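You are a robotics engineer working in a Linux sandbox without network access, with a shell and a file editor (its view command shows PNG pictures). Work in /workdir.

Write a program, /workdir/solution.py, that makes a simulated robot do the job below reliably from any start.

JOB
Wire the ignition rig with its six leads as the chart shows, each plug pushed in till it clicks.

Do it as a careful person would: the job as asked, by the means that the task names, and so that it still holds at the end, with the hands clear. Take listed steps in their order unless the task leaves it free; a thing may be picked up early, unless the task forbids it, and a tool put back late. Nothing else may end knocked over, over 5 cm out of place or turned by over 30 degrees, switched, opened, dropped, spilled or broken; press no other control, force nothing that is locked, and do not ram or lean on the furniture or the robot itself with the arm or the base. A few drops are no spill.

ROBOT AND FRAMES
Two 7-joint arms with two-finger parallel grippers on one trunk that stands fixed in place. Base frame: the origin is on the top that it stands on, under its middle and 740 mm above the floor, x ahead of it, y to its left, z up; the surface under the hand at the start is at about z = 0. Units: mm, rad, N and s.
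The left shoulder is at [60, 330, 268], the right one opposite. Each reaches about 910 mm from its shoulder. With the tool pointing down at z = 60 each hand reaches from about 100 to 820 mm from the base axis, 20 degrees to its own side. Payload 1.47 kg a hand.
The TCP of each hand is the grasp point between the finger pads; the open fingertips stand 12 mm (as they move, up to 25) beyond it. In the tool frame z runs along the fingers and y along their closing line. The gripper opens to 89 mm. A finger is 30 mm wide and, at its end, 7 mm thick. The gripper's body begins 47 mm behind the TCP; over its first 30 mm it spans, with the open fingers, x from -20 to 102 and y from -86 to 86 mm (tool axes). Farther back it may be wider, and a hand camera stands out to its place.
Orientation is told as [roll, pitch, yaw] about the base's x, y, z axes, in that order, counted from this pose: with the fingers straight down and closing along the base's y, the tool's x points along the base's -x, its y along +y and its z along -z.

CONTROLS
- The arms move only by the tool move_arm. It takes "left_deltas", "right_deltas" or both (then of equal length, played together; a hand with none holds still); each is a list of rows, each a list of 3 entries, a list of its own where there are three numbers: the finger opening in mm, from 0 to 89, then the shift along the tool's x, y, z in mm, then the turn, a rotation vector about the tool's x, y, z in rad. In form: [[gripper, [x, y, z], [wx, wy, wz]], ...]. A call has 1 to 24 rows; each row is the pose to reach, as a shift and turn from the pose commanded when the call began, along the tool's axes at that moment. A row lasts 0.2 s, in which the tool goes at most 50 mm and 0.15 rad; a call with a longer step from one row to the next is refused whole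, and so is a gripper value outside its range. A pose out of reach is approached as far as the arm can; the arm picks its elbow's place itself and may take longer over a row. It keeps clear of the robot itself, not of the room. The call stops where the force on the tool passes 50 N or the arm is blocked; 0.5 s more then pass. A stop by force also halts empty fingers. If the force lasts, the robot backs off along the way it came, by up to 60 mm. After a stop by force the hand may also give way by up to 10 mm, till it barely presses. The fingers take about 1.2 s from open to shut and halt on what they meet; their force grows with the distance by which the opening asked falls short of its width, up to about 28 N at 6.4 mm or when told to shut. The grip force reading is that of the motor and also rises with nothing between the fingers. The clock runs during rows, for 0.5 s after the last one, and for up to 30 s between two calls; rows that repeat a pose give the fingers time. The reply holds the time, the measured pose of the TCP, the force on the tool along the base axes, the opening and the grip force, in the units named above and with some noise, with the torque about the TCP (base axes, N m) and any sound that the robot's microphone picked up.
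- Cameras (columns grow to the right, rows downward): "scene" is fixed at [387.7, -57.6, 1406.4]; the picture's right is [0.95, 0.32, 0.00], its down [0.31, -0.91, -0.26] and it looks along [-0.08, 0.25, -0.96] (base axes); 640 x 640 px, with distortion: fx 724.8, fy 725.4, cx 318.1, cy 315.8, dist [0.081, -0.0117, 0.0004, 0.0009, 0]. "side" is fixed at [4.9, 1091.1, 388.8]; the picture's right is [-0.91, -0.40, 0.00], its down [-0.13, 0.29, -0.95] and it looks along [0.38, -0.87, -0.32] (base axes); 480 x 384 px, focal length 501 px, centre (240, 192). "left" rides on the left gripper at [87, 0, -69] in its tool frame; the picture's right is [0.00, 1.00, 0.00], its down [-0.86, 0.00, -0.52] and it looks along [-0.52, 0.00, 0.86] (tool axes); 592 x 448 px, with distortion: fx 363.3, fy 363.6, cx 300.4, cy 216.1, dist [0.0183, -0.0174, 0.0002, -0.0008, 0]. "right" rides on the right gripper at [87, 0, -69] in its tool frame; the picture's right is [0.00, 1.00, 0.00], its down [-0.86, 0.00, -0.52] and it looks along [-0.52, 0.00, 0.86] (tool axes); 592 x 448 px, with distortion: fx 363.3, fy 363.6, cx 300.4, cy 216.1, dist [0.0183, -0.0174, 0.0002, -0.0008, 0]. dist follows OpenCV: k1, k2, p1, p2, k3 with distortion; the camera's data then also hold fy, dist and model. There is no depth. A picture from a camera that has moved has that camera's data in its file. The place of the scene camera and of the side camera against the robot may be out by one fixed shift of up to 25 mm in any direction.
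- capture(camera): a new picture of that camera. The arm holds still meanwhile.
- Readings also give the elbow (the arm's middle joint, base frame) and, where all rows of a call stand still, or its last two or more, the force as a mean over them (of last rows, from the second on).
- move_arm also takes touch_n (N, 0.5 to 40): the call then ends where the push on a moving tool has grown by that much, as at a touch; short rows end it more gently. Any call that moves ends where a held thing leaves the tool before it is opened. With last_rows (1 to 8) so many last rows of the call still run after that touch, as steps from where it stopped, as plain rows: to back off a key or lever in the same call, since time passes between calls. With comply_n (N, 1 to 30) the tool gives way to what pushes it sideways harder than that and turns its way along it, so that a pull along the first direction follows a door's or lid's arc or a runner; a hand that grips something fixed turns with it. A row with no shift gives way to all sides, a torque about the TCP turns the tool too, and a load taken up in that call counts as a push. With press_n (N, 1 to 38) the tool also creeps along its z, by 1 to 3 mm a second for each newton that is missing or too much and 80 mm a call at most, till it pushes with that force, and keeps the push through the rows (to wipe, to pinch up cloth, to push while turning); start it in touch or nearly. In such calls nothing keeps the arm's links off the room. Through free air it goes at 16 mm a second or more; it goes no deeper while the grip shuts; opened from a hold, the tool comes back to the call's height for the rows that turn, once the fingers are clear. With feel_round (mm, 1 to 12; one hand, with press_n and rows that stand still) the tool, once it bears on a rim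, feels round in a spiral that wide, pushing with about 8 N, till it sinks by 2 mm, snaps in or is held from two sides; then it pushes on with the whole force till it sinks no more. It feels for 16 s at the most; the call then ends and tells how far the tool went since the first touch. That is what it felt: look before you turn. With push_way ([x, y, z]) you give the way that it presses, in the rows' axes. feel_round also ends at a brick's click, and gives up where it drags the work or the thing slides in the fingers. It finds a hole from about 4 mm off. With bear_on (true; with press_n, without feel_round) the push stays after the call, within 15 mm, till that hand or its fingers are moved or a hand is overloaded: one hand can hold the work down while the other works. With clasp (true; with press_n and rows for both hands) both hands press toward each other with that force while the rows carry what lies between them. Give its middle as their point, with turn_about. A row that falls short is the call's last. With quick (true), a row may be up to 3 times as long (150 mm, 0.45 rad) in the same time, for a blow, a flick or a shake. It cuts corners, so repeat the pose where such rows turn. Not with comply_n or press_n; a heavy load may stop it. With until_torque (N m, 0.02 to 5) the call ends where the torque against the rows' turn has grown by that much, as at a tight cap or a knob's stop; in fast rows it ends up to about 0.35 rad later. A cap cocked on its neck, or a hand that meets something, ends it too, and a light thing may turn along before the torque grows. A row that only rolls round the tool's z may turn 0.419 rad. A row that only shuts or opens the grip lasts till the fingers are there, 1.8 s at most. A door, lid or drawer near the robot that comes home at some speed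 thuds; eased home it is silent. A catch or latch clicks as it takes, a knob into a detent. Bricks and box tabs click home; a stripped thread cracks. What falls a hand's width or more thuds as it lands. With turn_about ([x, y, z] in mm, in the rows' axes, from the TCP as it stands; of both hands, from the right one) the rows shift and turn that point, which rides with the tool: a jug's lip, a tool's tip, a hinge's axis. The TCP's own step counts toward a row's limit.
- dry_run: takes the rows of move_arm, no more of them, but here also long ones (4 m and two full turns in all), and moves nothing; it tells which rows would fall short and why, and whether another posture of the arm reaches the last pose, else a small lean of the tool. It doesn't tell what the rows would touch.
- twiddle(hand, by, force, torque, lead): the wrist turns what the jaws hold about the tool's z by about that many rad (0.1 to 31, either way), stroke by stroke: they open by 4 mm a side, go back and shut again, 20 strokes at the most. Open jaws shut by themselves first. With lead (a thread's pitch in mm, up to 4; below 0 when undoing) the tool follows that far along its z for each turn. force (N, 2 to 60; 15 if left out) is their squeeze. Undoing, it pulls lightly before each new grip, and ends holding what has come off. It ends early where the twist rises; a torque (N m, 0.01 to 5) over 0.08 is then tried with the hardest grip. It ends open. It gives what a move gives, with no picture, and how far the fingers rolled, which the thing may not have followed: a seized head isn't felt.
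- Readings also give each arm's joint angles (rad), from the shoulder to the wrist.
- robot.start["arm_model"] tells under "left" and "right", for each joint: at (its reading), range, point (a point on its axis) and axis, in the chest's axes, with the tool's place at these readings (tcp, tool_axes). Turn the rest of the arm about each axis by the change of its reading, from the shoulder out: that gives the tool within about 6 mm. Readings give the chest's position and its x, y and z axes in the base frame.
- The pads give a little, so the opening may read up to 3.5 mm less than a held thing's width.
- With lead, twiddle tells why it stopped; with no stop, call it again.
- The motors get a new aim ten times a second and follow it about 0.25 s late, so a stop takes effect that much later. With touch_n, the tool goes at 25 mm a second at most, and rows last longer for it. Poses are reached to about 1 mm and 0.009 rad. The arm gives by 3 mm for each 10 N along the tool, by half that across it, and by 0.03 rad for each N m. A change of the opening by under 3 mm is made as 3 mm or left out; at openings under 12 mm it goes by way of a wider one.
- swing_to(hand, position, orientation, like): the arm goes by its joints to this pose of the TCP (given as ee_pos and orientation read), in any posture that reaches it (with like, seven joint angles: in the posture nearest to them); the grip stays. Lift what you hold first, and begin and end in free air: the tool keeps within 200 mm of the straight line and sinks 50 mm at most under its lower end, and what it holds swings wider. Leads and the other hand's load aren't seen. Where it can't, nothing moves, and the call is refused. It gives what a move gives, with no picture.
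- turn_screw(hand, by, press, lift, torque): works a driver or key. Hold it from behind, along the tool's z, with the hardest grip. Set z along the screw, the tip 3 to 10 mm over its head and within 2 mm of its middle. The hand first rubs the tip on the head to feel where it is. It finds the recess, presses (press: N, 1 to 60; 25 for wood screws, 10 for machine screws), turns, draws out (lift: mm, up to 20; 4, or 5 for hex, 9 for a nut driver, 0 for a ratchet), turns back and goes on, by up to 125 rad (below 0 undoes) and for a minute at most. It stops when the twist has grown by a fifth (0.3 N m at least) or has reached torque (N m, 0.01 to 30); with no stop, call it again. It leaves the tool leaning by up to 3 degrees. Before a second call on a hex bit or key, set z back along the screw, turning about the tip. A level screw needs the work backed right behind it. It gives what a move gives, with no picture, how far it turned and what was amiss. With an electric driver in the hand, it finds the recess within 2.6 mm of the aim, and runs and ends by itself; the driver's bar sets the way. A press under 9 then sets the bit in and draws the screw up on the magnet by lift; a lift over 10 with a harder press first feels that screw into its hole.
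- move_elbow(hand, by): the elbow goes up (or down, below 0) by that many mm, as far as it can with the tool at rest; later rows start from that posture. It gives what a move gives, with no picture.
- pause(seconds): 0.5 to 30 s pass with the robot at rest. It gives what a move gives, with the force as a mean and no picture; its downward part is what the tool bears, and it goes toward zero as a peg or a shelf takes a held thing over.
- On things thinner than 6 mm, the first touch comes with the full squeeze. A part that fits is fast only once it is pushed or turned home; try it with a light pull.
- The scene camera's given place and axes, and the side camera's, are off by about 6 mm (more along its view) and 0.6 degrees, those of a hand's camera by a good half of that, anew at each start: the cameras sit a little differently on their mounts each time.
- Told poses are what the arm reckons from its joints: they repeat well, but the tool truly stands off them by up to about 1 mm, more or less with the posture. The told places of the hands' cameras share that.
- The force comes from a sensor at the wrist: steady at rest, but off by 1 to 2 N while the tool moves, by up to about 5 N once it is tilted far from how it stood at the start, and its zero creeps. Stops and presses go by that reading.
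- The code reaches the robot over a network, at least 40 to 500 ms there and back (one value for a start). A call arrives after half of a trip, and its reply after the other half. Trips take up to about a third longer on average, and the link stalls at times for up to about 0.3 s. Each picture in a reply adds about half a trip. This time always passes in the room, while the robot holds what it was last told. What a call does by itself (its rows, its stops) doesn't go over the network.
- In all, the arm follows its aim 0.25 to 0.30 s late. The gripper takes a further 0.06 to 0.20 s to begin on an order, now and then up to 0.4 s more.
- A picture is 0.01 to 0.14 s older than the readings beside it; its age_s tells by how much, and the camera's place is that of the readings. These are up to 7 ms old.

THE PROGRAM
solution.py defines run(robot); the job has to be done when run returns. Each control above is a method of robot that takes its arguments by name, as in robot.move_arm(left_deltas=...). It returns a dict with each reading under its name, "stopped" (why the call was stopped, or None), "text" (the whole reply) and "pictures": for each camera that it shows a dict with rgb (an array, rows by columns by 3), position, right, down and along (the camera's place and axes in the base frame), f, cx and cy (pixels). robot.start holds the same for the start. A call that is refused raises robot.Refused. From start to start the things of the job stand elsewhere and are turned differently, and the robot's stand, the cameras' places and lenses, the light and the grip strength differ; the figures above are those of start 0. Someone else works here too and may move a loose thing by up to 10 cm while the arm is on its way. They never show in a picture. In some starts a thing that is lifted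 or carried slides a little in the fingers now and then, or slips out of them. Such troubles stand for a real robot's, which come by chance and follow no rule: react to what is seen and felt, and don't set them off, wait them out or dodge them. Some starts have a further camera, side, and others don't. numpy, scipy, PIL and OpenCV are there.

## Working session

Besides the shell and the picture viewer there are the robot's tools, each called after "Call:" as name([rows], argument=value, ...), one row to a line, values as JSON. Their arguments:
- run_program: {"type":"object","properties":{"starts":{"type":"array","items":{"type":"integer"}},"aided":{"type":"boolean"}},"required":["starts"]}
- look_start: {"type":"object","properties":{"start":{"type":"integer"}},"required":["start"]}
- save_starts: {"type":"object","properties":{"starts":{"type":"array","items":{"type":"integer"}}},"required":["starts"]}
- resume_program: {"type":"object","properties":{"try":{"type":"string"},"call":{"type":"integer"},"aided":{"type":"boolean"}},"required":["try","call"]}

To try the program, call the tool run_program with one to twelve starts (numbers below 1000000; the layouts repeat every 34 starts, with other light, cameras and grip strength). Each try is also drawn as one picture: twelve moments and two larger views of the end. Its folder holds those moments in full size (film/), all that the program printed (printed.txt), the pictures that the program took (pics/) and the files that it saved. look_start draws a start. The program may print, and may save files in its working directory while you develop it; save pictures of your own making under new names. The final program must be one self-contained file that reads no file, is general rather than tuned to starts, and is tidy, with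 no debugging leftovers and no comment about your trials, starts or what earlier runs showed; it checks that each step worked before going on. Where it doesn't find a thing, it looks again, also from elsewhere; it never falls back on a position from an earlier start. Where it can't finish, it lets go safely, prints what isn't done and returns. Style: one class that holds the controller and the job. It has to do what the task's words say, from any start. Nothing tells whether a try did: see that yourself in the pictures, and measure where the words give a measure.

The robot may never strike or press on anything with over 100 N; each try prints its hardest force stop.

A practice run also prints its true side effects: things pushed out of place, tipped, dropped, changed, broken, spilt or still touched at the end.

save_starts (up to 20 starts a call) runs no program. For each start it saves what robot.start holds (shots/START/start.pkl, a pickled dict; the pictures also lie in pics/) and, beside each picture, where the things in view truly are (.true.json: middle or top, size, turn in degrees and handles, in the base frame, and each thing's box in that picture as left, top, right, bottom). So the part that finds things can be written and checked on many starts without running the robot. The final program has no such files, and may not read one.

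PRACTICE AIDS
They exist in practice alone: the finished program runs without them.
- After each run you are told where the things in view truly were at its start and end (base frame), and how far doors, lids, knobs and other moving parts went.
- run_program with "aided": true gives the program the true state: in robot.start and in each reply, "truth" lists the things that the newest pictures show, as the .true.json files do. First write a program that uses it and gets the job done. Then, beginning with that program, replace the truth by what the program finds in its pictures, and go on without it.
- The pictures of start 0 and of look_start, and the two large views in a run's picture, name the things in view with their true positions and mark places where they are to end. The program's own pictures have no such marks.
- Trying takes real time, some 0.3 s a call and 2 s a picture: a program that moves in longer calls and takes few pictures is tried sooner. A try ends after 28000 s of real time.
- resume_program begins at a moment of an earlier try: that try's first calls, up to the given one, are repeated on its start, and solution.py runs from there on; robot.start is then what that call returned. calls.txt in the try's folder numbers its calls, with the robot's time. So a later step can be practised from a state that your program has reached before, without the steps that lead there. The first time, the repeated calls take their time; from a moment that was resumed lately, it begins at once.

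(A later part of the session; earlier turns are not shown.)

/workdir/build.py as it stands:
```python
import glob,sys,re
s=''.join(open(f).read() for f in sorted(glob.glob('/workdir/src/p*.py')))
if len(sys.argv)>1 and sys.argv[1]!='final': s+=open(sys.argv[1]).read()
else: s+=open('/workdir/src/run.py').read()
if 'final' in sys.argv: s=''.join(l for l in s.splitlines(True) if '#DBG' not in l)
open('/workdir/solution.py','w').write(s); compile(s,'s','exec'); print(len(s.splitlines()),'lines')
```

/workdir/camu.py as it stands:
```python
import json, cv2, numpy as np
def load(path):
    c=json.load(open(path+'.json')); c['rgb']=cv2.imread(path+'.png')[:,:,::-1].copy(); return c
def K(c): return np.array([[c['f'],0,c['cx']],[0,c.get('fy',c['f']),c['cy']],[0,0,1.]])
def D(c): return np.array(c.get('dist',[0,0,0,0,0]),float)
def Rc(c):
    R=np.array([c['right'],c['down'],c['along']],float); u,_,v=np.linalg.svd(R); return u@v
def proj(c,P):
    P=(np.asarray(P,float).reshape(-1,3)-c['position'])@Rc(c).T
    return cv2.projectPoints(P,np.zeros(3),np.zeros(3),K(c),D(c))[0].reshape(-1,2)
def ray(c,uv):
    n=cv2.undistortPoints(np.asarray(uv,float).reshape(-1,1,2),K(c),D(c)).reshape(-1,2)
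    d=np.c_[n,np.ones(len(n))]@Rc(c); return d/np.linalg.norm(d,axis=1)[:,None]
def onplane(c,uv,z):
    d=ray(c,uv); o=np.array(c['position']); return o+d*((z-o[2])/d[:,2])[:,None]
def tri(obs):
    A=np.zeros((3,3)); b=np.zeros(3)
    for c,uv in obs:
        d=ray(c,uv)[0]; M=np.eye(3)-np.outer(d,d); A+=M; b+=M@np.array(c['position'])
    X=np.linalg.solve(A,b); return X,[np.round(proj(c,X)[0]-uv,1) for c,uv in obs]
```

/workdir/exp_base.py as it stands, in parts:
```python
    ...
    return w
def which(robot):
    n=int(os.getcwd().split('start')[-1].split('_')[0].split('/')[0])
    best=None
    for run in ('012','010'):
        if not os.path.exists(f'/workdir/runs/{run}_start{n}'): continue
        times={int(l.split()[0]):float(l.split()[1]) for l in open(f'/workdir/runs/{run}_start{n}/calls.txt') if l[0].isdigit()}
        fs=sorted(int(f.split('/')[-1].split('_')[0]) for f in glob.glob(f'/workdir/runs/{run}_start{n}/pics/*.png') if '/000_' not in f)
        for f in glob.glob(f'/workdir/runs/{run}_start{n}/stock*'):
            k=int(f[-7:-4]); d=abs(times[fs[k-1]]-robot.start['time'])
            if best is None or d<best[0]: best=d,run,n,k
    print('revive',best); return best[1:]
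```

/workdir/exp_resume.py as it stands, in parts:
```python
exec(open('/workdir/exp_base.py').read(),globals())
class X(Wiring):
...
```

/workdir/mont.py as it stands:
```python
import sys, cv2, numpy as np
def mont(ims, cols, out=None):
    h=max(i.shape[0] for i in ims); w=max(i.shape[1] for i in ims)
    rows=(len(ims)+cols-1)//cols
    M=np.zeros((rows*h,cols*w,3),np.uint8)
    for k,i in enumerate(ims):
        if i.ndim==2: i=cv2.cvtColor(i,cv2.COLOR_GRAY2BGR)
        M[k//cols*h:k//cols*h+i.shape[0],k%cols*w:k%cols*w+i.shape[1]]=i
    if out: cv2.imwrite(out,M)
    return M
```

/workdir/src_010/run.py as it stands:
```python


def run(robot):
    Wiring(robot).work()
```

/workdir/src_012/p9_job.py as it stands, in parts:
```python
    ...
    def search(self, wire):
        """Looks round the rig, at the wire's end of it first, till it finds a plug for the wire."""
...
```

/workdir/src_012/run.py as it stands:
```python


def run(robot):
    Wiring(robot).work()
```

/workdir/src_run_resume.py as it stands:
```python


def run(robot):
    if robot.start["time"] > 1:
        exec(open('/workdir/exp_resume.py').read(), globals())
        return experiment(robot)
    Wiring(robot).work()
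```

```bash
cd /workdir; head -30 runs/012_start36/calls.txt; ls runs/012_start36/pics | head -20; ls runs/012_start36 | head -30; cat dev.py; cat shot.py; cat t_press.py
```

```text
1 3.7 s swing_to
2 6.0 s swing_to
3 8.1 s swing_to
4 8.3 s capture
5 10.0 s move_arm
6 10.1 s capture
7 11.7 s move_arm
8 11.9 s capture
9 14.9 s move_arm
10 15.0 s capture
11 16.4 s move_arm
12 16.6 s capture
13 18.2 s move_arm
14 18.3 s capture
15 22.9 s move_arm
16 23.0 s capture
17 24.7 s move_arm
18 24.9 s capture
19 26.5 s move_arm
20 26.6 s capture
21 32.6 s move_arm
22 38.1 s swing_to
23 38.3 s dry_run
24 38.5 s capture
25 41.5 s move_arm
26 41.7 s capture
27 43.8 s move_arm
28 43.9 s capture
29 44.9 s move_arm
30 46.9 s move_arm
000_left.json
000_left.png
000_right.json
000_right.png
000_scene.json
000_scene.png
000_side.json
000_side.png
005_left.json
005_left.png
007_left.json
007_left.png
010_left.json
010_left.png
012_left.json
012_left.png
014_left.json
014_left.png
017_left.json
017_left.png
calls.txt
film
film.png
hand_013.pkl
hand_014.pkl
hand_015.pkl
hand_022.pkl
hand_023.pkl
hand_024.pkl
hand_043.pkl
hand_044.pkl
hand_045.pkl
hand_046.pkl
hand_047.pkl
hand_048.pkl
hand_056.pkl
hand_057.pkl
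hand_058.pkl
hand_065.pkl
hand_066.pkl
hand_067.pkl
hand_074.pkl
hand_075.pkl
hand_076.pkl
hand_089.pkl
hand_090.pkl
hand_091.pkl
hand_104.pkl
hand_105.pkl
hand_106.pkl
import glob,pickle,json,time,sys,re,numpy as np,cv2
from camu import load
from mont import mont
def source(): return ''.join(open(f).read() for f in sorted(glob.glob('/workdir/src/p*.py')))
exec(compile(source(),'src_all','exec'))
class Fake:
    class Refused(Exception): pass
    def __init__(s,n): s.start=pickle.load(open(f'/workdir/shots/{n}/start.pkl','rb'))
def offline(n): return Wiring(Fake(n))
def pics(w,run,cam='*'):
    out={}
    for f in sorted(glob.glob(f'/workdir/runs/{run}/pics/*_{cam}.png')):
        k=f.split('/')[-1][:-4]; out[k]=w.make_view(k.split('_')[1],load(f[:-4]))
    return out
np.set_printoptions(precision=2,suppress=True,linewidth=200)
def restore(run,n,k):
    w=offline(n); d=pickle.load(open(f'/workdir/runs/{run}_start{n}/stock_{k:03d}.pkl','rb'))
    w.rig,w.mount,w.chart,w.loose,w.seated,w.cords,J=d[:7]
    w.parked={h:w.parking(h) for h in HANDS}
    w.state=dict(w.state)
    for h in HANDS: w.state[h+'_joint angles']=J[h]
    w.active=max(HANDS,key=lambda h:abs(J[h]-w.parked[h])[:6].max())
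    return w
def desc(w,p): return '%s %s az %.0f pitch %.0f'%(p.colour,w.to_rig(p.front).round(),(np.degrees(np.arctan2(p.axis[1],p.axis[0])-w.rig[3])+180)%360-180,np.degrees(np.arcsin(-p.axis[2])))
_restore=restore
def restore(run,n,k):
    w=_restore(run,n,k); d=pickle.load(open(f'/workdir/runs/{run}_start{n}/stock_{k:03d}.pkl','rb'))
    w.circuit={a:b for p in (('B','1'),('A','2'),('D','3'),('C','4'),('battery','3V'),('switch','SW')) for a,b in (p,p[::-1])}
    if len(d)>7: w.failures=d[8]
    if len(d)>9: w.spent=d[9]
    for p in w.loose:
        if not hasattr(p,'tail'):
            p.tail=p.front-(BOOT_END+6*np.arange(24))[:,None]*p.axis
            for c in w.cords:
                if w.holds(c.ends,p): p.tail=(c.points if c.ends[0] is p else c.points[::-1])[:24]
    return w
def pdesc(w,x): return '%s %s slant %.0f lean %.0f back %.0f twist %.0f to %s cost %.1f'%(x.hand,w.to_rig(x.plug.front).round(),np.degrees(x.hold.slant),np.degrees(np.arcsin(x.hold.frame[2,2])),x.hold.back,np.degrees(x.twist),x.goal.socket or desc(w,Item(colour='',front=x.goal.front,axis=x.goal.axis)),x.cost)
def files(run,n): return sorted((f for f in glob.glob(f'/workdir/runs/{run}_start{n}/pics/*.png') if '/000_' not in f),key=lambda f:int(f.split('/')[-1].split('_')[0]))
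def views_at(w,run,n,k,c=3): return [w.make_view(f[:-4].split('_')[-1],load(f[:-4])) for f in files(run,n)[k-c:k]]
import sys,glob,cv2,numpy as np
run=sys.argv[1]
fs=sorted((f for f in glob.glob(f'/workdir/runs/{run}/pics/*.png') if not f.split('/')[-1].startswith('000')),key=lambda f:int(f.split('/')[-1].split('_')[0]))
ims=[]
for k in sys.argv[2:]:
    im=cv2.imread(fs[int(k)-1]); cv2.putText(im,k+' '+fs[int(k)-1].split('/')[-1],(5,20),0,0.6,(0,255,255),2); ims.append(im)
while len(ims)%3: ims.append(ims[0]*0)
cv2.imwrite('/workdir/v/shot.png',np.vstack([np.hstack(ims[i:i+3]) for i in range(0,len(ims),3)]))
import sys,re
run=sys.argv[1]; only=len(sys.argv)>2 and sys.argv[2]=='bad'
for n in [int(a) for a in sys.argv[3:]]:
    out=[]; cur=''; head=''; bad=False
    for l in open(f'runs/{run}_start{n}/printed.txt'):
        m=re.search(r' plan (\w+) (\w+) .* to (\S+) slant (-?\d+) lean (-?\d+)',l)
        if m: head=f'{n} t={l.split()[0]} {m[1]} {m[2]} to {m[3]} s{m[4]} lean {m[5]}'; out=[]; cur=''; bad=False
        m=re.search(r'in hand \[(.*?)\] (\S+) \[(.*?)\] \[(.*?)\] (\S+) (\S+)',l)
        if m: hand='miss(%s) %s slid(%s) tilt(%s) %s w%s'%(' '.join('%.1f'%float(x) for x in m[1].split()),m[2],' '.join('%.1f'%float(x) for x in m[3].split()),' '.join(m[4].split()),m[5],m[6])
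        m=re.search(r'probe (\(.*?\)) depth (\S+)',l)
        if m: cur+=(hand+'\n        ' if not cur else '')+' P%s d%s'%(m[1].replace(' ',''),m[2])
        m=re.search(r'press (\S+) \[(.*?)\]',l)
        if m: f=[float(x) for x in m[2].split()]; cur+=' %s:%.0f/%.0f'%(m[1],f[2],(f[0]**2+f[1]**2)**.5)
        m=re.search(r'rise \[(.*?)\] (\S+)',l)
        if m and cur: cur+=' RISE %s'%m[1].split()[2]
        if 'shoulder at' in l: cur+=' SH'
        if 'heard' in l and cur: cur+=' '+l.split()[-1].upper()
        if 'SLID' in l: cur+=' SLID '
        if 'AGAIN' in l: out.append(cur+' AGAIN'); cur=''; bad=True
        if 'RESULT' in l and 'None' not in l:
            out.append(cur+' '+l.split()[3]); 
            if bad or not only: print(head); print(*['    '+o for o in out],sep='\n')
```

```bash
cd /workdir; cat > t_call.py <<'E'
import sys,glob,re
run,n=sys.argv[1:3]
caps=[(int(l.split()[0]),float(l.split()[1])) for l in open(f'/workdir/runs/{run}_start{n}/calls.txt') if l[0].isdigit() and 'capture' in l]
ks=sorted(int(f[-7:-4]) for f in glob.glob(f'/workdir/runs/{run}_start{n}/stock*'))
for l in open(f'/workdir/runs/{run}_start{n}/printed.txt'):
    m=re.search(r'(\S+) plan (.*?) lean',l)
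    if m and (len(sys.argv)<4 or f'to {sys.argv[3]} ' in l):
        k=max(k for k in ks if caps[k-1][1]<=float(m[1])+0.3); print(n,m[1],m[2],'stock',k,'call',caps[k-1])
E
python - <<'E'
s=open('/workdir/exp_base.py').read()
a=s.index('def which')
s=s[:a]+'''def which(robot):
    n=int(os.getcwd().split('start')[-1].split('_')[0].split('/')[0])
    best=None
    for d in sorted(glob.glob(f'/workdir/runs/*_start{n}')):
        run=d.split('/')[-1].split('_')[0]
        if not os.path.exists(d+'/calls.txt') or run<'010' or os.path.samefile(d,os.getcwd()): continue
        caps=[float(l.split()[1]) for l in open(d+'/calls.txt') if l[0].isdigit() and 'capture' in l]
        for f in glob.glob(d+'/stock*'):
            k=int(f[-7:-4])
            if k>len(caps): continue
            dt=abs(caps[k-1]-robot.start['time'])
            if best is None or dt<best[0]: best=dt,run,n,k
    print('revive',best); return best[1:]
'''
open('/workdir/exp_base.py','w').write(s)
E
python t_call.py 012 36; python t_call.py 012 46;  python t_call.py 012 51; python t_call.py 012 58; ls runs
```

```text
36 26.5 left orange [ 43. 269.   7.] to B slant 35 stock 9 call (20, 26.6)
36 106.8 left orange [-19. 249.   7.] to 1 slant 35 stock 18 call (59, 107.0)
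36 227.7 left orange [127. 317.   7.] to A slant 35 stock 39 call (123, 227.9)
36 381.8 left orange [ 80. 290.   7.] to 2 slant 55 stock 52 call (204, 381.9)
36 462.1 left red [-109.  250.    7.] to battery slant 35 stock 61 call (244, 462.3)
36 538.2 left red [-48. 158.  41.] to battery slant 35 stock 70 call (285, 538.4)
36 652.0 left red [-171.  304.    7.] to [-95. 436.   9.] slant 90 stock 79 call (327, 652.2)
36 709.8 left red [-95. 409.   7.] to 3V slant 45 stock 85 call (353, 709.9)
36 793.8 right orange [ 131. -300.    7.] to C slant 35 stock 97 call (399, 794.0)
36 887.4 right orange [ 19. -50.  41.] to C slant 35 stock 109 call (452, 887.6)
36 1010.3 left orange [ 115. -249.    7.] to 4 slant 55 stock 118 call (499, 1010.5)
36 1217.8 left orange [  34. -325.    7.] to D slant 45 stock 134 call (606, 1218.0)
36 1344.5 right orange [ -11. -278.    7.] to 3 slant 35 stock 146 call (672, 1344.7)
36 1517.0 right blue [ -69. -290.    7.] to switch slant 45 stock 158 call (772, 1517.2)
36 1600.2 right blue [-108. -263.    7.] to [ -38. -385.    9.] slant -90 stock 167 call (813, 1600.3)
36 1651.4 right blue [ -39. -382.    7.] to SW slant 35 stock 173 call (839, 1651.6)
46 25.1 left orange [ 53. 260.   7.] to B slant 35 stock 9 call (20, 25.2)
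46 105.8 left orange [ -5. 259.   7.] to 1 slant 35 stock 18 call (60, 105.9)
46 194.3 left orange [168. 282.   7.] to A slant 45 stock 30 call (107, 194.5)
46 469.4 left orange [203. 245.   7.] to 2 slant 45 stock 54 call (256, 469.6)
46 547.2 left red [-163.  253.    7.] to battery slant 35 stock 63 call (297, 547.3)
46 623.2 left red [-211.  243.    9.] to 3V slant 35 stock 72 call (338, 623.3)
46 714.3 left orange [  24. -269.    7.] to C slant 45 stock 84 call (385, 714.4)
46 796.5 left orange [ -41. -275.    7.] to 4 slant 55 stock 93 call (426, 796.6)
46 884.6 right orange [  96. -311.    7.] to D slant 35 stock 102 call (470, 884.7)
46 976.6 right orange [ 141. -277.    7.] to 3 slant 35 stock 114 call (521, 976.7)
46 1058.2 right blue [-104. -253.    7.] to [  62. -371.    9.] slant 90 stock 123 call (564, 1058.4)
46 1134.5 left blue [  61. -370.    7.] to switch slant 45 stock 129 call (591, 1134.6)
46 1218.6 right blue [-168. -252.    7.] to SW slant 55 stock 138 call (633, 1218.8)
58 29.3 left orange [ 10. 307.   6.] to B slant -65 stock 9 call (19, 29.6)
58 120.1 left orange [ 71. 280.   6.] to 1 slant 55 stock 9 call (19, 29.6)
58 211.6 left orange [175. 215.   6.] to A slant -75 stock 18 call (61, 120.5)
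58 320.7 left orange [232. 215.   7.] to [182. 318.   9.] slant 90 stock 27 call (104, 212.0)
58 384.6 left orange [185. 313.   7.] to 2 slant 35 stock 36 call (148, 321.1)
58 485.5 left red [-120.  256.    7.] to battery slant 35 stock 40 call (173, 385.0)
58 574.2 left red [-166.  241.    7.] to 3V slant 45 stock 49 call (223, 486.0)
58 674.4 left orange [ -19. -243.    7.] to C slant -55 stock 67 call (307, 665.3)
58 682.4 left orange [ -19. -243.    7.] to C slant 55 stock 70 call (313, 674.8)
58 766.4 left orange [  36. -239.    7.] to 4 slant -55 stock 70 call (313, 674.8)
58 968.1 left orange [  90. -256.    7.] to [ -11. -369.    9.] slant -90 stock 79 call (354, 766.8)
58 1040.1 right orange [ -11. -366.    7.] to D slant 35 stock 96 call (442, 968.5)
58 1125.7 right orange [ 131. -258.    7.] to D slant -65 stock 102 call (469, 1040.5)
58 1146.1 right orange [ -10. -364.    7.] to D slant -75 stock 111 call (504, 1126.1)
58 1146.1 right orange [ 131. -258.    7.] to D slant -75 stock 111 call (504, 1126.1)
58 1146.1 left orange [ -10. -364.    7.] to [ -50. -248.    9.] slant -90 stock 111 call (504, 1126.1)
58 1200.8 right orange [ -48. -247.    7.] to D slant 45 stock 111 call (504, 1126.1)
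58 1214.6 left orange [ -48. -247.    7.] to D slant -55 stock 117 call (533, 1201.2)
58 1219.3 left orange [ -48. -247.    7.] to D slant -55 stock 117 call (533, 1201.2)
58 1219.3 left orange [ -48. -247.    7.] to D slant -55 stock 117 call (533, 1201.2)
58 1219.3 left orange [ -48. -247.    7.] to D slant -65 stock 117 call (533, 1201.2)
58 1314.9 left orange [ 164. -269.    7.] to [ 179. -372.    9.] slant 70 stock 117 call (533, 1201.2)
58 1374.6 left orange [ 174. -375.    7.] to 3 slant 35 stock 126 call (582, 1315.3)
58 1697.3 left orange [  19. -150.   41.] to D slant 35 stock 171 call (771, 1688.2)
58 1849.0 left orange [-99. -49.  17.] to [ -16. -358.    9.] slant -90 stock 174 call (777, 1697.7)
58 1896.5 left orange [-99. -49.  16.] to [ 103. -362.    9.] slant 90 stock 183 call (829, 1849.4)
58 1948.2 left orange [-98. -73.  14.] to [ -21. -362.    9.] slant -90 stock 187 call (850, 1897.0)
58 1998.5 left blue [-162. -237.    7.] to [  85. -315.    9.] slant 90 stock 191 call (871, 1948.6)
58 2073.1 left blue [  84. -312.    7.] to switch slant 55 stock 195 call (892, 1998.9)
58 2164.6 left blue [-208. -278.    7.] to SW slant 45 stock 201 call (919, 2073.5)
58 2170.6 right blue [-208. -278.    7.] to SW slant 45 stock 210 call (961, 2165.0)
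58 2411.0 right blue [-74. -85.  48.] to [  -7. -332.    9.] slant -70 stock 227 call (1085, 2411.3)
58 2476.1 right blue [ -18. -317.    7.] to SW slant 45 stock 227 call (1085, 2411.3)
58 2711.3 right blue [-45. -87.  47.] to [-182.   86.    9.] slant 90 stock 250 call (1224, 2711.6)
58 2760.1 right blue [ -48. -157.   41.] to switch slant 35 stock 254 call (1243, 2760.4)
58 2905.0 left blue [  56. -368.    7.] to SW slant 35 stock 263 call (1293, 2905.3)
58 3023.8 left orange [-101.  -62.   15.] to [ 103. -362.    9.] slant 90 stock 276 call (1343, 3008.5)
58 3079.7 left orange [-98. -57.  16.] to [ -16. -358.    9.] slant -90 stock 279 call (1349, 3024.2)
58 3131.9 right orange [-98. -56.  18.] to [ 103. -362.    9.] slant -90 stock 283 call (1370, 3080.2)
58 3186.0 right orange [-99. -56.  25.] to [ -16. -358.    9.] slant 90 stock 287 call (1391, 3132.3)
58 3233.5 right orange [  19. -150.   41.] to D slant 35 stock 295 call (1435, 3233.8)
003_start0
004_start0
005_start0
006_start10
006_start16
006_start31
006_start5
007_start16
007_start31
007_start5
008_start0
008_start16
008_start31
008_start5
009_start16
009_start31
010_start0
010_start1
010_start11
010_start15
010_start2
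010_start3
010_start4
010_start5
010_start6
010_start7
011_start15
012_start36
012_start42
012_start43
012_start46
012_start47
012_start49
012_start50
012_start51
012_start53
012_start54
012_start56
012_start58Traceback (most recent call last):
  File "/workdir/t_call.py", line 8, in <module>
    k=max(k for k in ks if caps[k-1][1]<=float(m[1])+0.3); print(n,m[1],m[2],'stock',k,'call',caps[k-1])
ValueError: max() iterable argument is empty
```

```bash
cd /workdir; sed -i 's/+0.3)/+0.8)/' t_call.py; python t_call.py 012 51; python t_call.py 012 58 | grep -E "to (3|4|SW) "; python build.py src_run_resume.py
```

```text
51 29.7 left orange [ 92. 240.   7.] to B slant 35 stock 9 call (20, 30.1)
51 129.5 left orange [151. 234.   7.] to 1 slant 45 stock 18 call (68, 129.8)
51 327.3 left orange [-27. 253.   7.] to A slant 35 stock 34 call (160, 327.6)
51 412.6 left orange [ 22. 224.   7.] to [ 39. 384.   9.] slant 90 stock 43 call (200, 412.9)
51 457.4 left orange [ 22. 224.   7.] to [-19. 411.   9.] slant 70 stock 47 call (219, 457.8)
51 503.8 left orange [ 22. 224.   7.] to [  8. 336.   9.] slant -70 stock 53 call (241, 504.1)
51 549.5 left orange [ 22. 224.   7.] to [ 98. 354.   9.] slant -90 stock 59 call (263, 549.8)
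51 596.7 left orange [ 22. 224.   7.] to [ 96. 405.   9.] slant 90 stock 63 call (282, 597.0)
51 645.8 left orange [ 19. 150.  41.] to A slant 35 stock 67 call (303, 646.1)
51 780.2 left orange [-37. 370.   7.] to 2 slant 45 stock 76 call (353, 780.6)
51 876.5 left red [-119.  264.    7.] to battery slant 35 stock 85 call (394, 876.8)
51 983.7 left red [-168.  231.    7.] to [-95. 436.   9.] slant 50 stock 94 call (437, 984.1)
51 1053.9 left red [-88. 410.   7.] to 3V slant 35 stock 100 call (465, 1054.2)
51 1257.9 left orange [ 141. -242.    7.] to C slant 35 stock 118 call (555, 1258.2)
51 1416.5 left orange [ 190. -238.    7.] to 4 slant 55 stock 130 call (635, 1416.9)
51 1548.2 right orange [  23. -282.    7.] to D slant 35 stock 142 call (697, 1548.6)
51 1647.8 right orange [ -19. -291.    7.] to [  43. -386.    9.] slant -90 stock 154 call (745, 1648.2)
51 1708.3 left orange [  42. -385.    7.] to 3 slant 35 stock 160 call (770, 1708.7)
51 1808.3 left blue [-108. -250.    7.] to switch slant 35 stock 169 call (813, 1808.7)
51 1894.4 left blue [-156. -252.    7.] to SW slant 45 stock 178 call (853, 1894.8)
58 766.4 left orange [  36. -239.    7.] to 4 slant -55 stock 79 call (354, 766.8)
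58 1374.6 left orange [ 174. -375.    7.] to 3 slant 35 stock 132 call (608, 1375.1)
58 2164.6 left blue [-208. -278.    7.] to SW slant 45 stock 210 call (961, 2165.0)
58 2170.6 right blue [-208. -278.    7.] to SW slant 45 stock 210 call (961, 2165.0)
58 2476.1 right blue [ -18. -317.    7.] to SW slant 45 stock 233 call (1111, 2476.5)
58 2905.0 left blue [  56. -368.    7.] to SW slant 35 stock 263 call (1293, 2905.3)
1893 lines
```

Call:
resume_program(try="012_start36", call=123)

```text
start 36: the program ran to its end; ended at 412 s after 60 calls; force stops 0; side effects: spark lead b is still touched; picture: runs/014_start36/film.png
truly, at the start (base frame, mm): spark lead middle [351.0, 637.0, 2.0]; orange plug middle [331.0, 529.0, 7.0], turned -111.0 degrees; orange plug middle [373.0, 530.0, 7.0], turned -90.0 degrees; spark lead middle [426.0, 683.0, 2.0]; orange plug middle [414.0, 574.0, 7.0], turned -107.0 degrees; orange plug middle [456.0, 578.0, 7.0], turned -86.0 degrees; spark lead middle [286.0, -166.0, 2.0]; orange plug middle [322.0, -63.0, 7.0], turned -145.0 degrees; orange plug middle [359.0, -85.0, 7.0], turned -118.0 degrees; spark lead middle [517.0, -157.0, 2.0]; orange plug middle [465.0, -61.0, 7.0], turned -98.0 degrees; orange plug middle [505.0, -49.0, 7.0], turned -70.0 degrees; red lead middle [149.0, 596.0, 2.0]; red plug middle [177.0, 493.0, 7.0], turned -109.0 degrees; red plug middle [215.0, 512.0, 7.0], turned -67.0 degrees; blue lead middle [209.0, -147.0, 2.0]
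truly, at the end (base frame, mm): spark lead middle [337.0, 333.0, 62.0]; orange plug middle [273.0, 292.0, 52.0], turned 78.0 degrees; orange plug middle [349.0, 300.0, 52.0], turned -88.0 degrees; spark lead middle [353.0, 382.0, 62.0]; orange plug middle [389.0, 503.0, 7.0], turned -8.0 degrees; orange plug middle [348.0, 397.0, 109.0], turned 74.0 degrees; spark lead middle [286.0, -166.0, 2.0]; orange plug middle [322.0, -63.0, 7.0], turned -145.0 degrees; orange plug middle [359.0, -85.0, 7.0], turned -118.0 degrees; spark lead middle [517.0, -157.0, 2.0]; orange plug middle [465.0, -61.0, 7.0], turned -98.0 degrees; orange plug middle [505.0, -49.0, 7.0], turned -70.0 degrees; red lead middle [149.0, 596.0, 2.0]; red plug middle [177.0, 493.0, 7.0], turned -109.0 degrees; red plug middle [215.0, 512.0, 7.0], turned -67.0 degrees; blue lead middle [209.0, -147.0, 2.0]
revive (0.0, '012', 36, 39)
 229.2 plan left orange [127. 317.   7.] to A slant 35 lean 0 twist 160 back 22 height 127 cost 3.0 (hold 0.5)
 253.3    swing left [-0.94  0.8  -0.01  1.35  0.58  1.79 -2.55] off [-0.02  0.    0.03 -0.   -0.02 -0.01  0.01] 
 256.8    seen 45 [ 0.35 -0.    0.11] [ 0.   -0.04] support 0.93 2 pic 2
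 259.0    seen 14 [-0.12  0.    0.24] [-0.    0.03] support 0.92 3 pic 3
 262.1    at plug [ 0.69 -0.36  0.36] [-0.8  0.1  0.2]
 263.6    width 12.8 27.3
 280.9 sweep 90 -18.0 96.0 [2. 2. 2. 2. 2. 2. 2. 2. 2. 2. 2. 2. 2. 2. 2. 2. 2. 2. 2. 2.]
 288.0    stop: ['stopped in row 13 (left hand): the force'] [-0.2  0.8  0.2] [  0.52 -52.35   0.  ] [-1.19  0.15  0.53  2.34  0.31  1.18  0.47]
 288.0    end [-0.2  0.8  0.2] [ 19.64 193.55  57.05]
 293.9 sweep 270 -18.0 78.0 [2. 2. 2. 2. 2. 2. 2. 2. 2. 2. 2. 2. 2. 2. 2. 2. 2.]
 302.2    end [-0.9  1.1 -0.1] [18.99 71.39 56.41]
 309.3 sweep 0 -18.0 96.0 [2. 2. 2. 2. 2. 2. 4. 4. 4. 4. 4. 4. 4. 4. 4. 4. 4. 4. 4. 2.]
 318.4    end [-0.7  0.5  0.2] [115.46 149.48  56.83]
 326.2 sweep 180 -18.0 96.0 [ 4.  2.  2.  2.  2.  2.  2.  2.  2.  2.  2.  2.  2.  2.  2.  2. 13. 13. 13. 13.]
 335.4    end [-0.4  0.6  0.4] [-76.9  149.13  68.23]
 343.4 sweep 45 -18.0 96.0 [2. 2. 2. 2. 2. 2. 2. 4. 4. 4. 4. 4. 2. 2. 2. 2. 2. 2. 2. 2.]
 352.5    end [-0.6  0.6  0.2] [ 86.95 217.98  56.63]
 360.4 sweep 225 -18.0 96.0 [2. 2. 2. 2. 2. 2. 2. 2. 2. 2. 2. 2. 2. 2. 2. 2. 2. 2. 2. 2.]
 369.3    end [-0.4  0.9  0.3] [-48.42  81.45  56.53]
 377.2 sweep 135 -18.0 96.0 [2. 2. 2. 2. 2. 2. 2. 2. 2. 2. 2. 2. 2. 2. 2. 2. 2. 2. 2. 2.]
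 386.2    end [-0.6  0.7  0.4] [-49.51 217.34  56.73]
 394.0 sweep 315 -18.0 96.0 [2. 2. 2. 2. 2. 2. 2. 4. 4. 4. 4. 4. 2. 2. 2. 2. 2. 2. 4. 4.]
 403.8    end [-0.6  1.   0.2] [85.72 81.67 58.53]
```

```bash
cd /workdir; ls runs/014_start36/pics; python shot.py 014_start36 4 5 6 7 8 9 10 11 13
```

```text
149_left.json
149_left.png
156_left.json
156_left.png
158_left.json
158_left.png
160_left.json
160_left.png
169_left.json
169_left.png
172_left.json
172_left.png
179_left.json
179_left.png
184_left.json
184_left.png
191_left.json
191_left.png
196_left.json
196_left.png
202_left.json
202_left.png
208_left.json
208_left.png
214_left.json
214_left.png
220_left.json
220_left.png
```

View /workdir/v/shot.png

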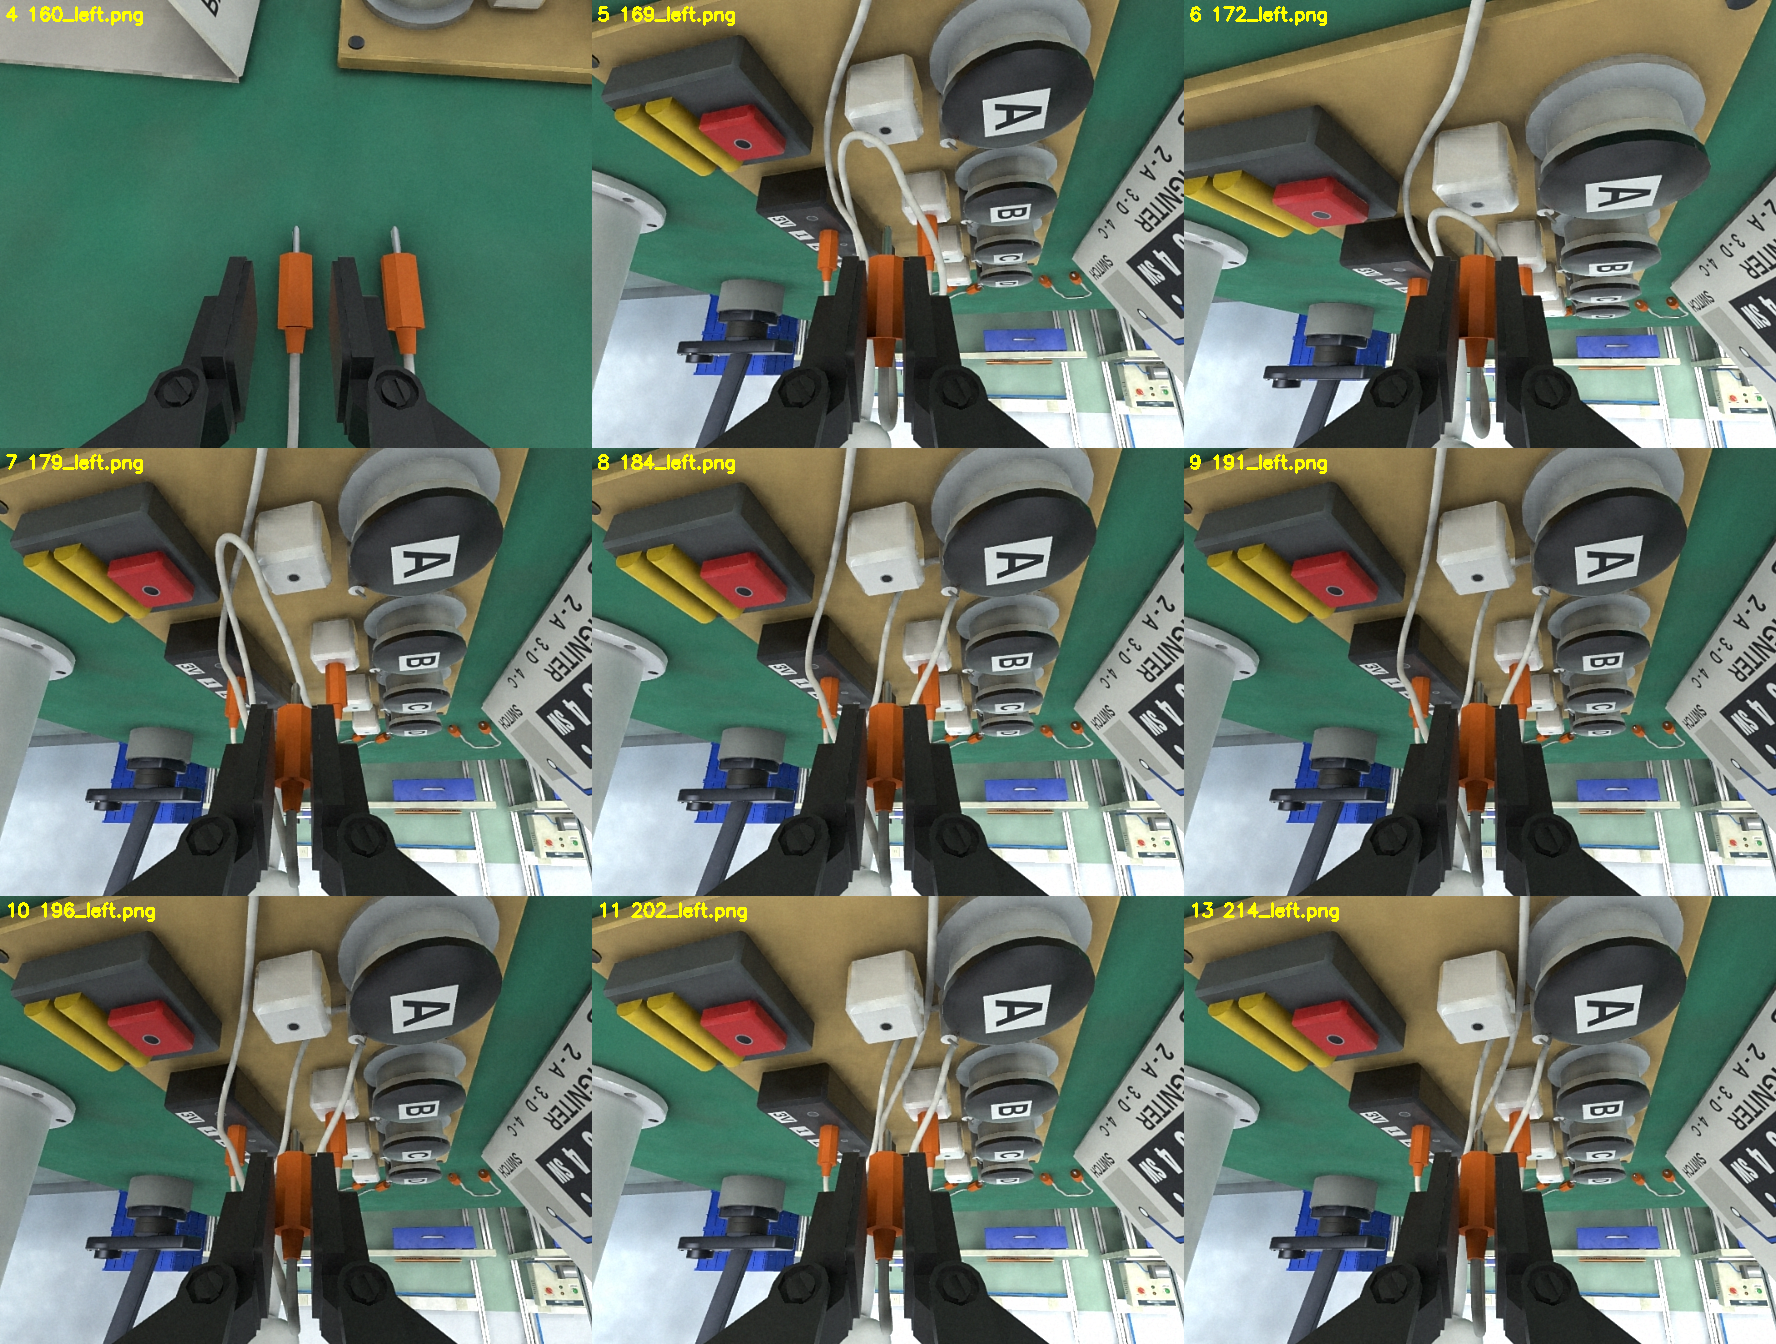

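```bash
cd /workdir; python t_press.py 012 bad 42 47 50 51 43 49 53 54 56 | cut -c1-260
```

```text
42 t=24.7 left orange to B s35 lean -0
    miss(-0.1 0.1 0.3) 0.62 slid(-0.2 0.9 0.3) tilt(2. 0.) 0.62 w13.1
         P(0,0) d1.1 P(2.2,0) d0.3 P(-2.2,0) d3.9 9.0:5/1 8.5:8/2 7.8:10/2 5.7:8/2 5.4:11/2 5.3:14/2 5.2:19/2 4.4:20/2 3.1:22/2 AGAIN
    miss(-0.2 -0.1 0.6) 0.61 slid(-0.1 -0.6 0.6) tilt(-0. 0.) 0.62 w12.8
         P(0,0) d1.2 P(2.2,0) d0.8 P(-2.2,0) d6.3 6.5:3/1 5.2:3/1 5.1:6/1 4.7:8/2 3.9:11/2 3.4:12/1 2.3:15/1 SNAP -1.4:8/0 True
47 t=26.3 left orange to B s-65 lean 0
    miss(-0.1 1.2 -0.1) 0.28 slid(0.5 2.6 -0.2) tilt(6. 0.) 0.52 w12.7
         P(0,0) d2.6 0.2:6/2 0.2:8/3 0.1:10/2 0.0:15/3 9.9:18/4 9.7:21/4 AGAIN
    miss(0.1 1.6 -0.4) 0.31 slid(1.6 3.1 -0.4) tilt(8. 0.) 0.46 w13.2
         P(0,0) d2.6 0.4:3/1 0.2:8/1 0.1:10/1 -3.7:5/3 5.5:6/2 3.0:4/2 2.9:6/2 2.9:12/3 2.9:14/3 2.1:18/4 1.3:20/3 AGAIN
    miss(0.2 0.4 -0.2) 0.39 slid(0.8 1.8 -0.2) tilt(6. 0.) 0.48 w12.7
         P(0,0) d2.5 0.7:6/2 0.6:8/3 0.6:10/2 0.5:14/3 P(2.2,0) d2.6 0.4:5/2 0.4:8/3 0.3:12/3 10.2:14/3 10.1:17/4 10.0:21/5 SH 1.1:0/0 0.1:0/0 -0.8:0/0 AGAIN
     False
47 t=499.3 left orange to B s35 lean -0
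    miss(-0.0 0.5 0.3) 0.48 slid(-0.1 3.3 0.3) tilt(6. 0.) 0.56 w13.2
         P(0,0) d6.5 7.2:2/2 7.0:4/3 5.6:3/2 5.5:8/3 5.4:11/4 5.3:13/6 4.8:15/4 4.3:17/5 3.6:20/5 3.2:22/6 AGAIN
    miss(0.1 0.1 0.1) 0.55 slid(0.1 1.2 0.1) tilt(2. -0.) 0.55 w12.7
         P(0,0) d0.5 P(2.2,0) d0.4 P(-2.2,0) d4.4 8.5:6/3 8.3:7/3 6.0:4/1 5.5:7/2 5.7:10/3 5.6:14/5 5.2:15/4 4.4:17/5 4.0:19/5 3.6:20/4 3.0:22/5 AGAIN
    miss(-0.2 0.3 0.7) 0.55 slid(-0.7 6.3 0.6) tilt(10. -0.) 0.58 w12.7
         P(0,0) d7.4 5.6:4/1 5.5:6/1 5.5:9/2 5.1:13/4 4.6:15/4 4.1:17/4 3.4:18/4 2.9:20/4 2.5:22/5 RISE 4.03 SH 1.9:0/0 0.1:0/0 -1.0:0/0 RISE -1.33 AGAIN
     False
47 t=738.6 left orange to B s-65 lean 0
    miss(0.0 2.1 -0.3) 0.44 slid(3.5 2.2 -0.3) tilt(6. 0.) 0.58 w12.7
         P(0,0) d1.3 1.6:3/1 1.5:8/2 1.5:11/3 P(2.2,0) d1.4 1.4:6/2 1.4:8/2 1.3:11/3 P(-2.2,0) d5.9 7.2:6/2 5.1:3/2 4.4:6/2 4.4:8/3 4.2:13/4 3.8:14/3 3.2:17/4 2.7:19/4 1.9:22/3 AGAIN
    miss(0.1 2.0 -0.5) 0.52 slid(1.3 2.4 -0.5) tilt(5. 0.) 0.56 w12.7
         P(0,0) d3.0 10.4:3/2 10.0:8/3 7.7:4/3 6.6:6/2 4.1:5/2 4.0:8/2 3.6:10/3 3.4:12/2 2.6:15/3 2.1:17/3 1.4:20/4 SNAP -2.7:12/1 True
47 t=1026.8 left orange to A s45 lean -0
    miss(0.8 0.1 0.6) 0.37 slid(0.8 3.1 0.7) tilt(-0. 0.) 0.45 w14.0
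         P(0,0) d4.0 9.0:5/1 8.8:7/2 8.5:8/2 8.0:10/2 5.6:9/2 5.5:13/3 5.5:15/4 5.4:19/4 5.4:21/4 AGAIN
    miss(0.9 0.1 0.2) 0.43 slid(0.6 2.0 0.3) tilt(-2. -1.) 0.40 w14.0
         P(0,0) d6.1 6.9:0/3 6.6:4/3 5.6:5/3 5.6:7/3 5.5:10/3 5.5:12/4 5.4:16/4 5.2:18/3 5.0:22/4 AGAIN
    miss(0.6 0.1 0.2) 0.43 slid(0.5 2.5 0.3) tilt(-0. -1.) 0.41 w14.0
         P(0,0) d4.4 8.6:3/1 8.5:7/2 8.1:9/3 5.9:7/2 5.7:11/4 5.6:12/2 5.4:17/3 5.3:19/5 5.1:22/3 RISE 6.01 SH 7.8:4/1 7.8:6/1 7.7:8/1 6.9:11/1 6.5:14/2 6.3:15/2 5.9:18/3 5.9:20/4 SNAP 1.8:15/3 True
47 t=1641.4 left orange to 2 s35 lean 0
    miss(0.9 0.3 0.4) 0.66 slid(1.1 1.8 0.4) tilt(6. 0.) 0.72 w14.0
         P(0,0) d0.6 P(2.2,0) d0.4 P(-2.2,0) d3.7 8.9:6/2 8.4:8/2 7.9:10/3 6.2:9/2 5.7:12/3 5.7:15/2 5.4:17/3 5.3:21/3 AGAIN
    miss(1.1 0.0 -0.0) 0.63 slid(1.3 1.2 0.0) tilt(4. 0.) 0.64 w14.0
         P(0,0) d1.3 1.7:4/2 -0.7:4/2 8.6:5/3 7.8:8/2 5.6:6/2 5.6:8/1 5.4:13/2 4.5:14/3 4.2:16/2 2.9:17/2 SNAP -1.1:10/2 True
47 t=2276.5 left orange to 3 s35 lean -0
    miss(-0.1 0.1 0.4) 0.48 slid(-0.2 0.8 0.3) tilt(1. -0.) 0.51 w13.2
         P(0,0) d2.6 0.2:2/2 -1.3:5/1 7.9:6/2 5.9:4/1 4.9:8/3 4.6:8/2 4.2:11/3 3.8:14/3 3.1:17/4 2.7:19/4 2.2:21/5 AGAIN
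    miss(0.1 0.4 0.2) 0.55 slid(-0.5 7.8 0.2) tilt(11. -0.) 0.55 w12.7
         P(0,0) d5.3 7.8:5/1 7.0:7/2 4.4:4/2 3.9:6/2 3.2:10/3 2.4:12/3 1.7:16/5 1.6:15/3 SNAP -2.2:8/2 True
47 t=2721.9 left orange to 1 s-55 lean 0
    miss(-0.6 0.5 -0.6) 0.53 slid(-0.6 1.1 -0.6) tilt(5. -0.) 0.55 w13.2
         P(0,0) d3.8 9.1:3/1 7.3:2/0 6.3:4/1 6.2:9/2 6.1:12/2 5.4:16/3 4.5:18/2 4.2:19/3 3.3:21/2 AGAIN
    miss(-0.6 -0.5 -0.5) 0.56 slid(-1.4 0.1 -0.6) tilt(3. 0.) 0.57 w13.2
         P(0,0) d7.1 5.9:3/1 5.7:9/2 5.5:10/1 4.5:13/3 3.9:15/1 3.1:17/2 SNAP -0.8:11/1 True
50 t=142.6 right orange to 1 s45 lean 0
    miss(0.2 0.1 -1.5) 0.64 slid(-0.0 -2.4 -1.5) tilt(-6. -2.) 0.68 w13.3
         P(0,0) d6.6 6.7:-0/0 5.6:3/1 5.3:5/1 5.1:12/2 5.0:14/2 4.6:17/2 4.3:19/1 3.8:23/2 AGAIN
    miss(0.1 -0.0 -0.5) 0.64 slid(-0.2 -1.9 -0.6) tilt(-6. -0.) 0.68 w12.9
         P(0,0) d7.9 4.8:3/1 4.7:9/2 4.4:11/1 4.0:15/2 3.6:18/2 3.0:20/3 AGAIN
    miss(-0.1 -0.1 -0.5) 0.60 slid(-0.5 -2.6 -0.6) tilt(-7. -0.) 0.65 w12.9
         P(0,0) d5.7 7.2:3/3 5.8:3/3 4.9:5/2 4.4:8/2 3.8:11/3 3.2:13/3 2.7:16/3 SNAP -1.2:9/1 True
51 t=129.5 left orange to 1 s45 lean -0
    miss(-0.0 0.0 -0.2) 0.67 slid(-0.2 0.1 -0.2) tilt(-4. -0.) 0.71 w13.2
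         P(0,0) d7.6 5.4:4/2 5.3:10/2 5.2:13/3 4.9:19/2 4.9:22/2 AGAIN
    miss(0.1 0.1 0.1) 0.64 slid(-0.1 1.3 0.1) tilt(-2. 0.) 0.71 w13.2
         P(0,0) d6.0 7.0:4/1 5.8:3/2 5.1:6/1 5.1:10/1 4.6:16/2 4.1:19/2 3.6:22/2 AGAIN
     SLID  P(0,0) d0.2 P(2.2,0) d6.2 7.0:3/2 5.7:3/1 5.1:6/1 4.4:9/1 3.9:12/2 3.5:15/1 2.9:19/2 2.4:23/2 RISE 4.27 SH 6.4:3/1 6.4:8/1 6.5:11/2 6.2:17/3 5.7:21/2 SNAP 1.9:12/1 True
51 t=1053.9 left red to 3V s35 lean 0
     SLID  P(0,0) d0.0 P(2.2,0) d2.4 0.3:5/1 -0.4:7/1 4.3:9/1 3.5:14/2 3.3:14/1 2.7:20/1 2.4:23/2 AGAIN
    miss(0.1 -0.1 0.4) 0.60 slid(0.1 -1.3 0.4) tilt(-1. 0.) 0.59 w12.8
         P(0,0) d1.1 P(2.2,0) d1.6 1.1:6/1 0.6:8/2 -0.5:11/2 4.0:15/3 3.6:17/1 3.1:20/1 AGAIN
    miss(-0.0 -0.0 0.3) 0.42 slid(0.0 -0.2 0.3) tilt(1. 0.) 0.42 w12.8
         P(0,0) d2.0 0.9:6/1 0.5:8/1 -0.5:10/1 3.7:13/2 3.4:14/1 2.8:17/1 0.6:14/2 SNAP -0.5:15/2 True
51 t=1257.9 left orange to C s35 lean 0
    miss(-0.1 0.2 0.4) 0.66 slid(-0.3 2.1 0.4) tilt(2. 0.) 0.67 w12.8
         P(0,0) d0.5 P(2.2,0) d0.2 P(-2.2,0) d6.0 7.0:2/1 6.3:4/1 5.4:6/2 5.4:9/3 4.9:12/2 4.0:14/2 3.8:15/2 2.9:17/3 2.6:20/3 AGAIN
    miss(-0.1 0.1 -0.0) 0.64 slid(-0.2 0.6 -0.0) tilt(0. -0.) 0.64 w12.8
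         P(0,0) d0.6 P(2.2,0) d0.8 P(-2.2,0) d1.7 1.3:4/1 1.1:9/4 1.1:11/4 -2.3:6/2 5.2:4/1 5.2:8/1 4.9:10/2 4.3:12/2 3.7:15/3 2.7:17/3 2.2:20/4 SNAP -2.1:13/2 True
51 t=1416.5 left orange to 4 s55 lean 0
    miss(-0.6 -0.3 -0.1) 0.65 slid(-0.8 -2.0 -0.1) tilt(-5. -1.) 0.71 w12.8
         P(0,0) d5.8 7.1:3/3 6.0:4/2 5.5:9/2 5.2:13/1 4.7:16/1 4.3:19/2 3.7:22/2 AGAIN
    miss(-0.5 -0.1 0.1) 0.59 slid(-0.8 -1.4 0.2) tilt(-5. 0.) 0.68 w12.8
         P(0,0) d6.2 6.9:2/1 5.8:3/1 5.3:5/2 4.5:9/0 4.0:11/1 3.1:15/2 2.6:19/2 SNAP -1.4:10/1 True
49 t=1156.6 right orange to 3 s35 lean 0
    miss(0.6 0.3 -0.3) 0.66 slid(0.5 1.0 -0.3) tilt(-1. 0.) 0.67 w13.6
         P(0,0) d8.8 4.0:3/2 3.9:6/2 3.7:10/3 3.4:14/3 3.3:16/3 2.4:20/4 AGAIN
    miss(-0.5 -0.1 0.0) 0.51 slid(-0.5 0.0 0.1) tilt(-2. 1.) 0.53 w13.3
         P(0,0) d5.8 7.3:3/0 6.2:3/1 5.6:6/2 5.1:8/2 4.4:12/2 4.1:14/3 3.9:17/3 3.4:22/4 AGAIN
    miss(-0.4 -0.1 0.1) 0.65 slid(-0.5 -0.0 0.1) tilt(-2. 1.) 0.65 w13.3
         P(0,0) d5.8 7.5:3/2 6.5:4/2 5.5:5/1 5.4:8/1 4.6:12/2 4.3:16/3 4.0:19/4 3.6:21/3 RISE 4.83 SH 7.6:6/0 7.2:9/0 7.0:11/0 6.5:14/1 6.0:16/1 SNAP 2.2:11/1 True
54 t=851.0 right orange to 4 s35 lean -21
    miss(0.4 0.2 -0.6) 0.65 slid(0.3 0.6 -0.6) tilt(-0. -1.) 0.65 w13.7
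         P(0,0) d8.7 4.3:3/1 4.4:8/1 4.0:10/1 3.5:12/2 3.3:15/1 2.9:19/2 2.8:20/3 AGAIN
    miss(-0.1 0.1 -0.8) 0.56 slid(-0.2 0.1 -0.9) tilt(-1. -1.) 0.58 w13.3
         P(0,0) d7.8 5.2:3/1 5.0:7/1 4.4:9/1 3.9:12/2 3.2:15/2 2.9:18/3 2.6:20/3 AGAIN
    miss(1.2 0.4 -0.6) 0.58 slid(1.1 1.5 -0.6) tilt(0. -1.) 0.58 w13.3
         P(0,0) d8.1 4.9:3/2 4.7:8/2 3.9:10/1 3.4:12/0 2.9:15/2 SNAP -1.0:9/1 True
```

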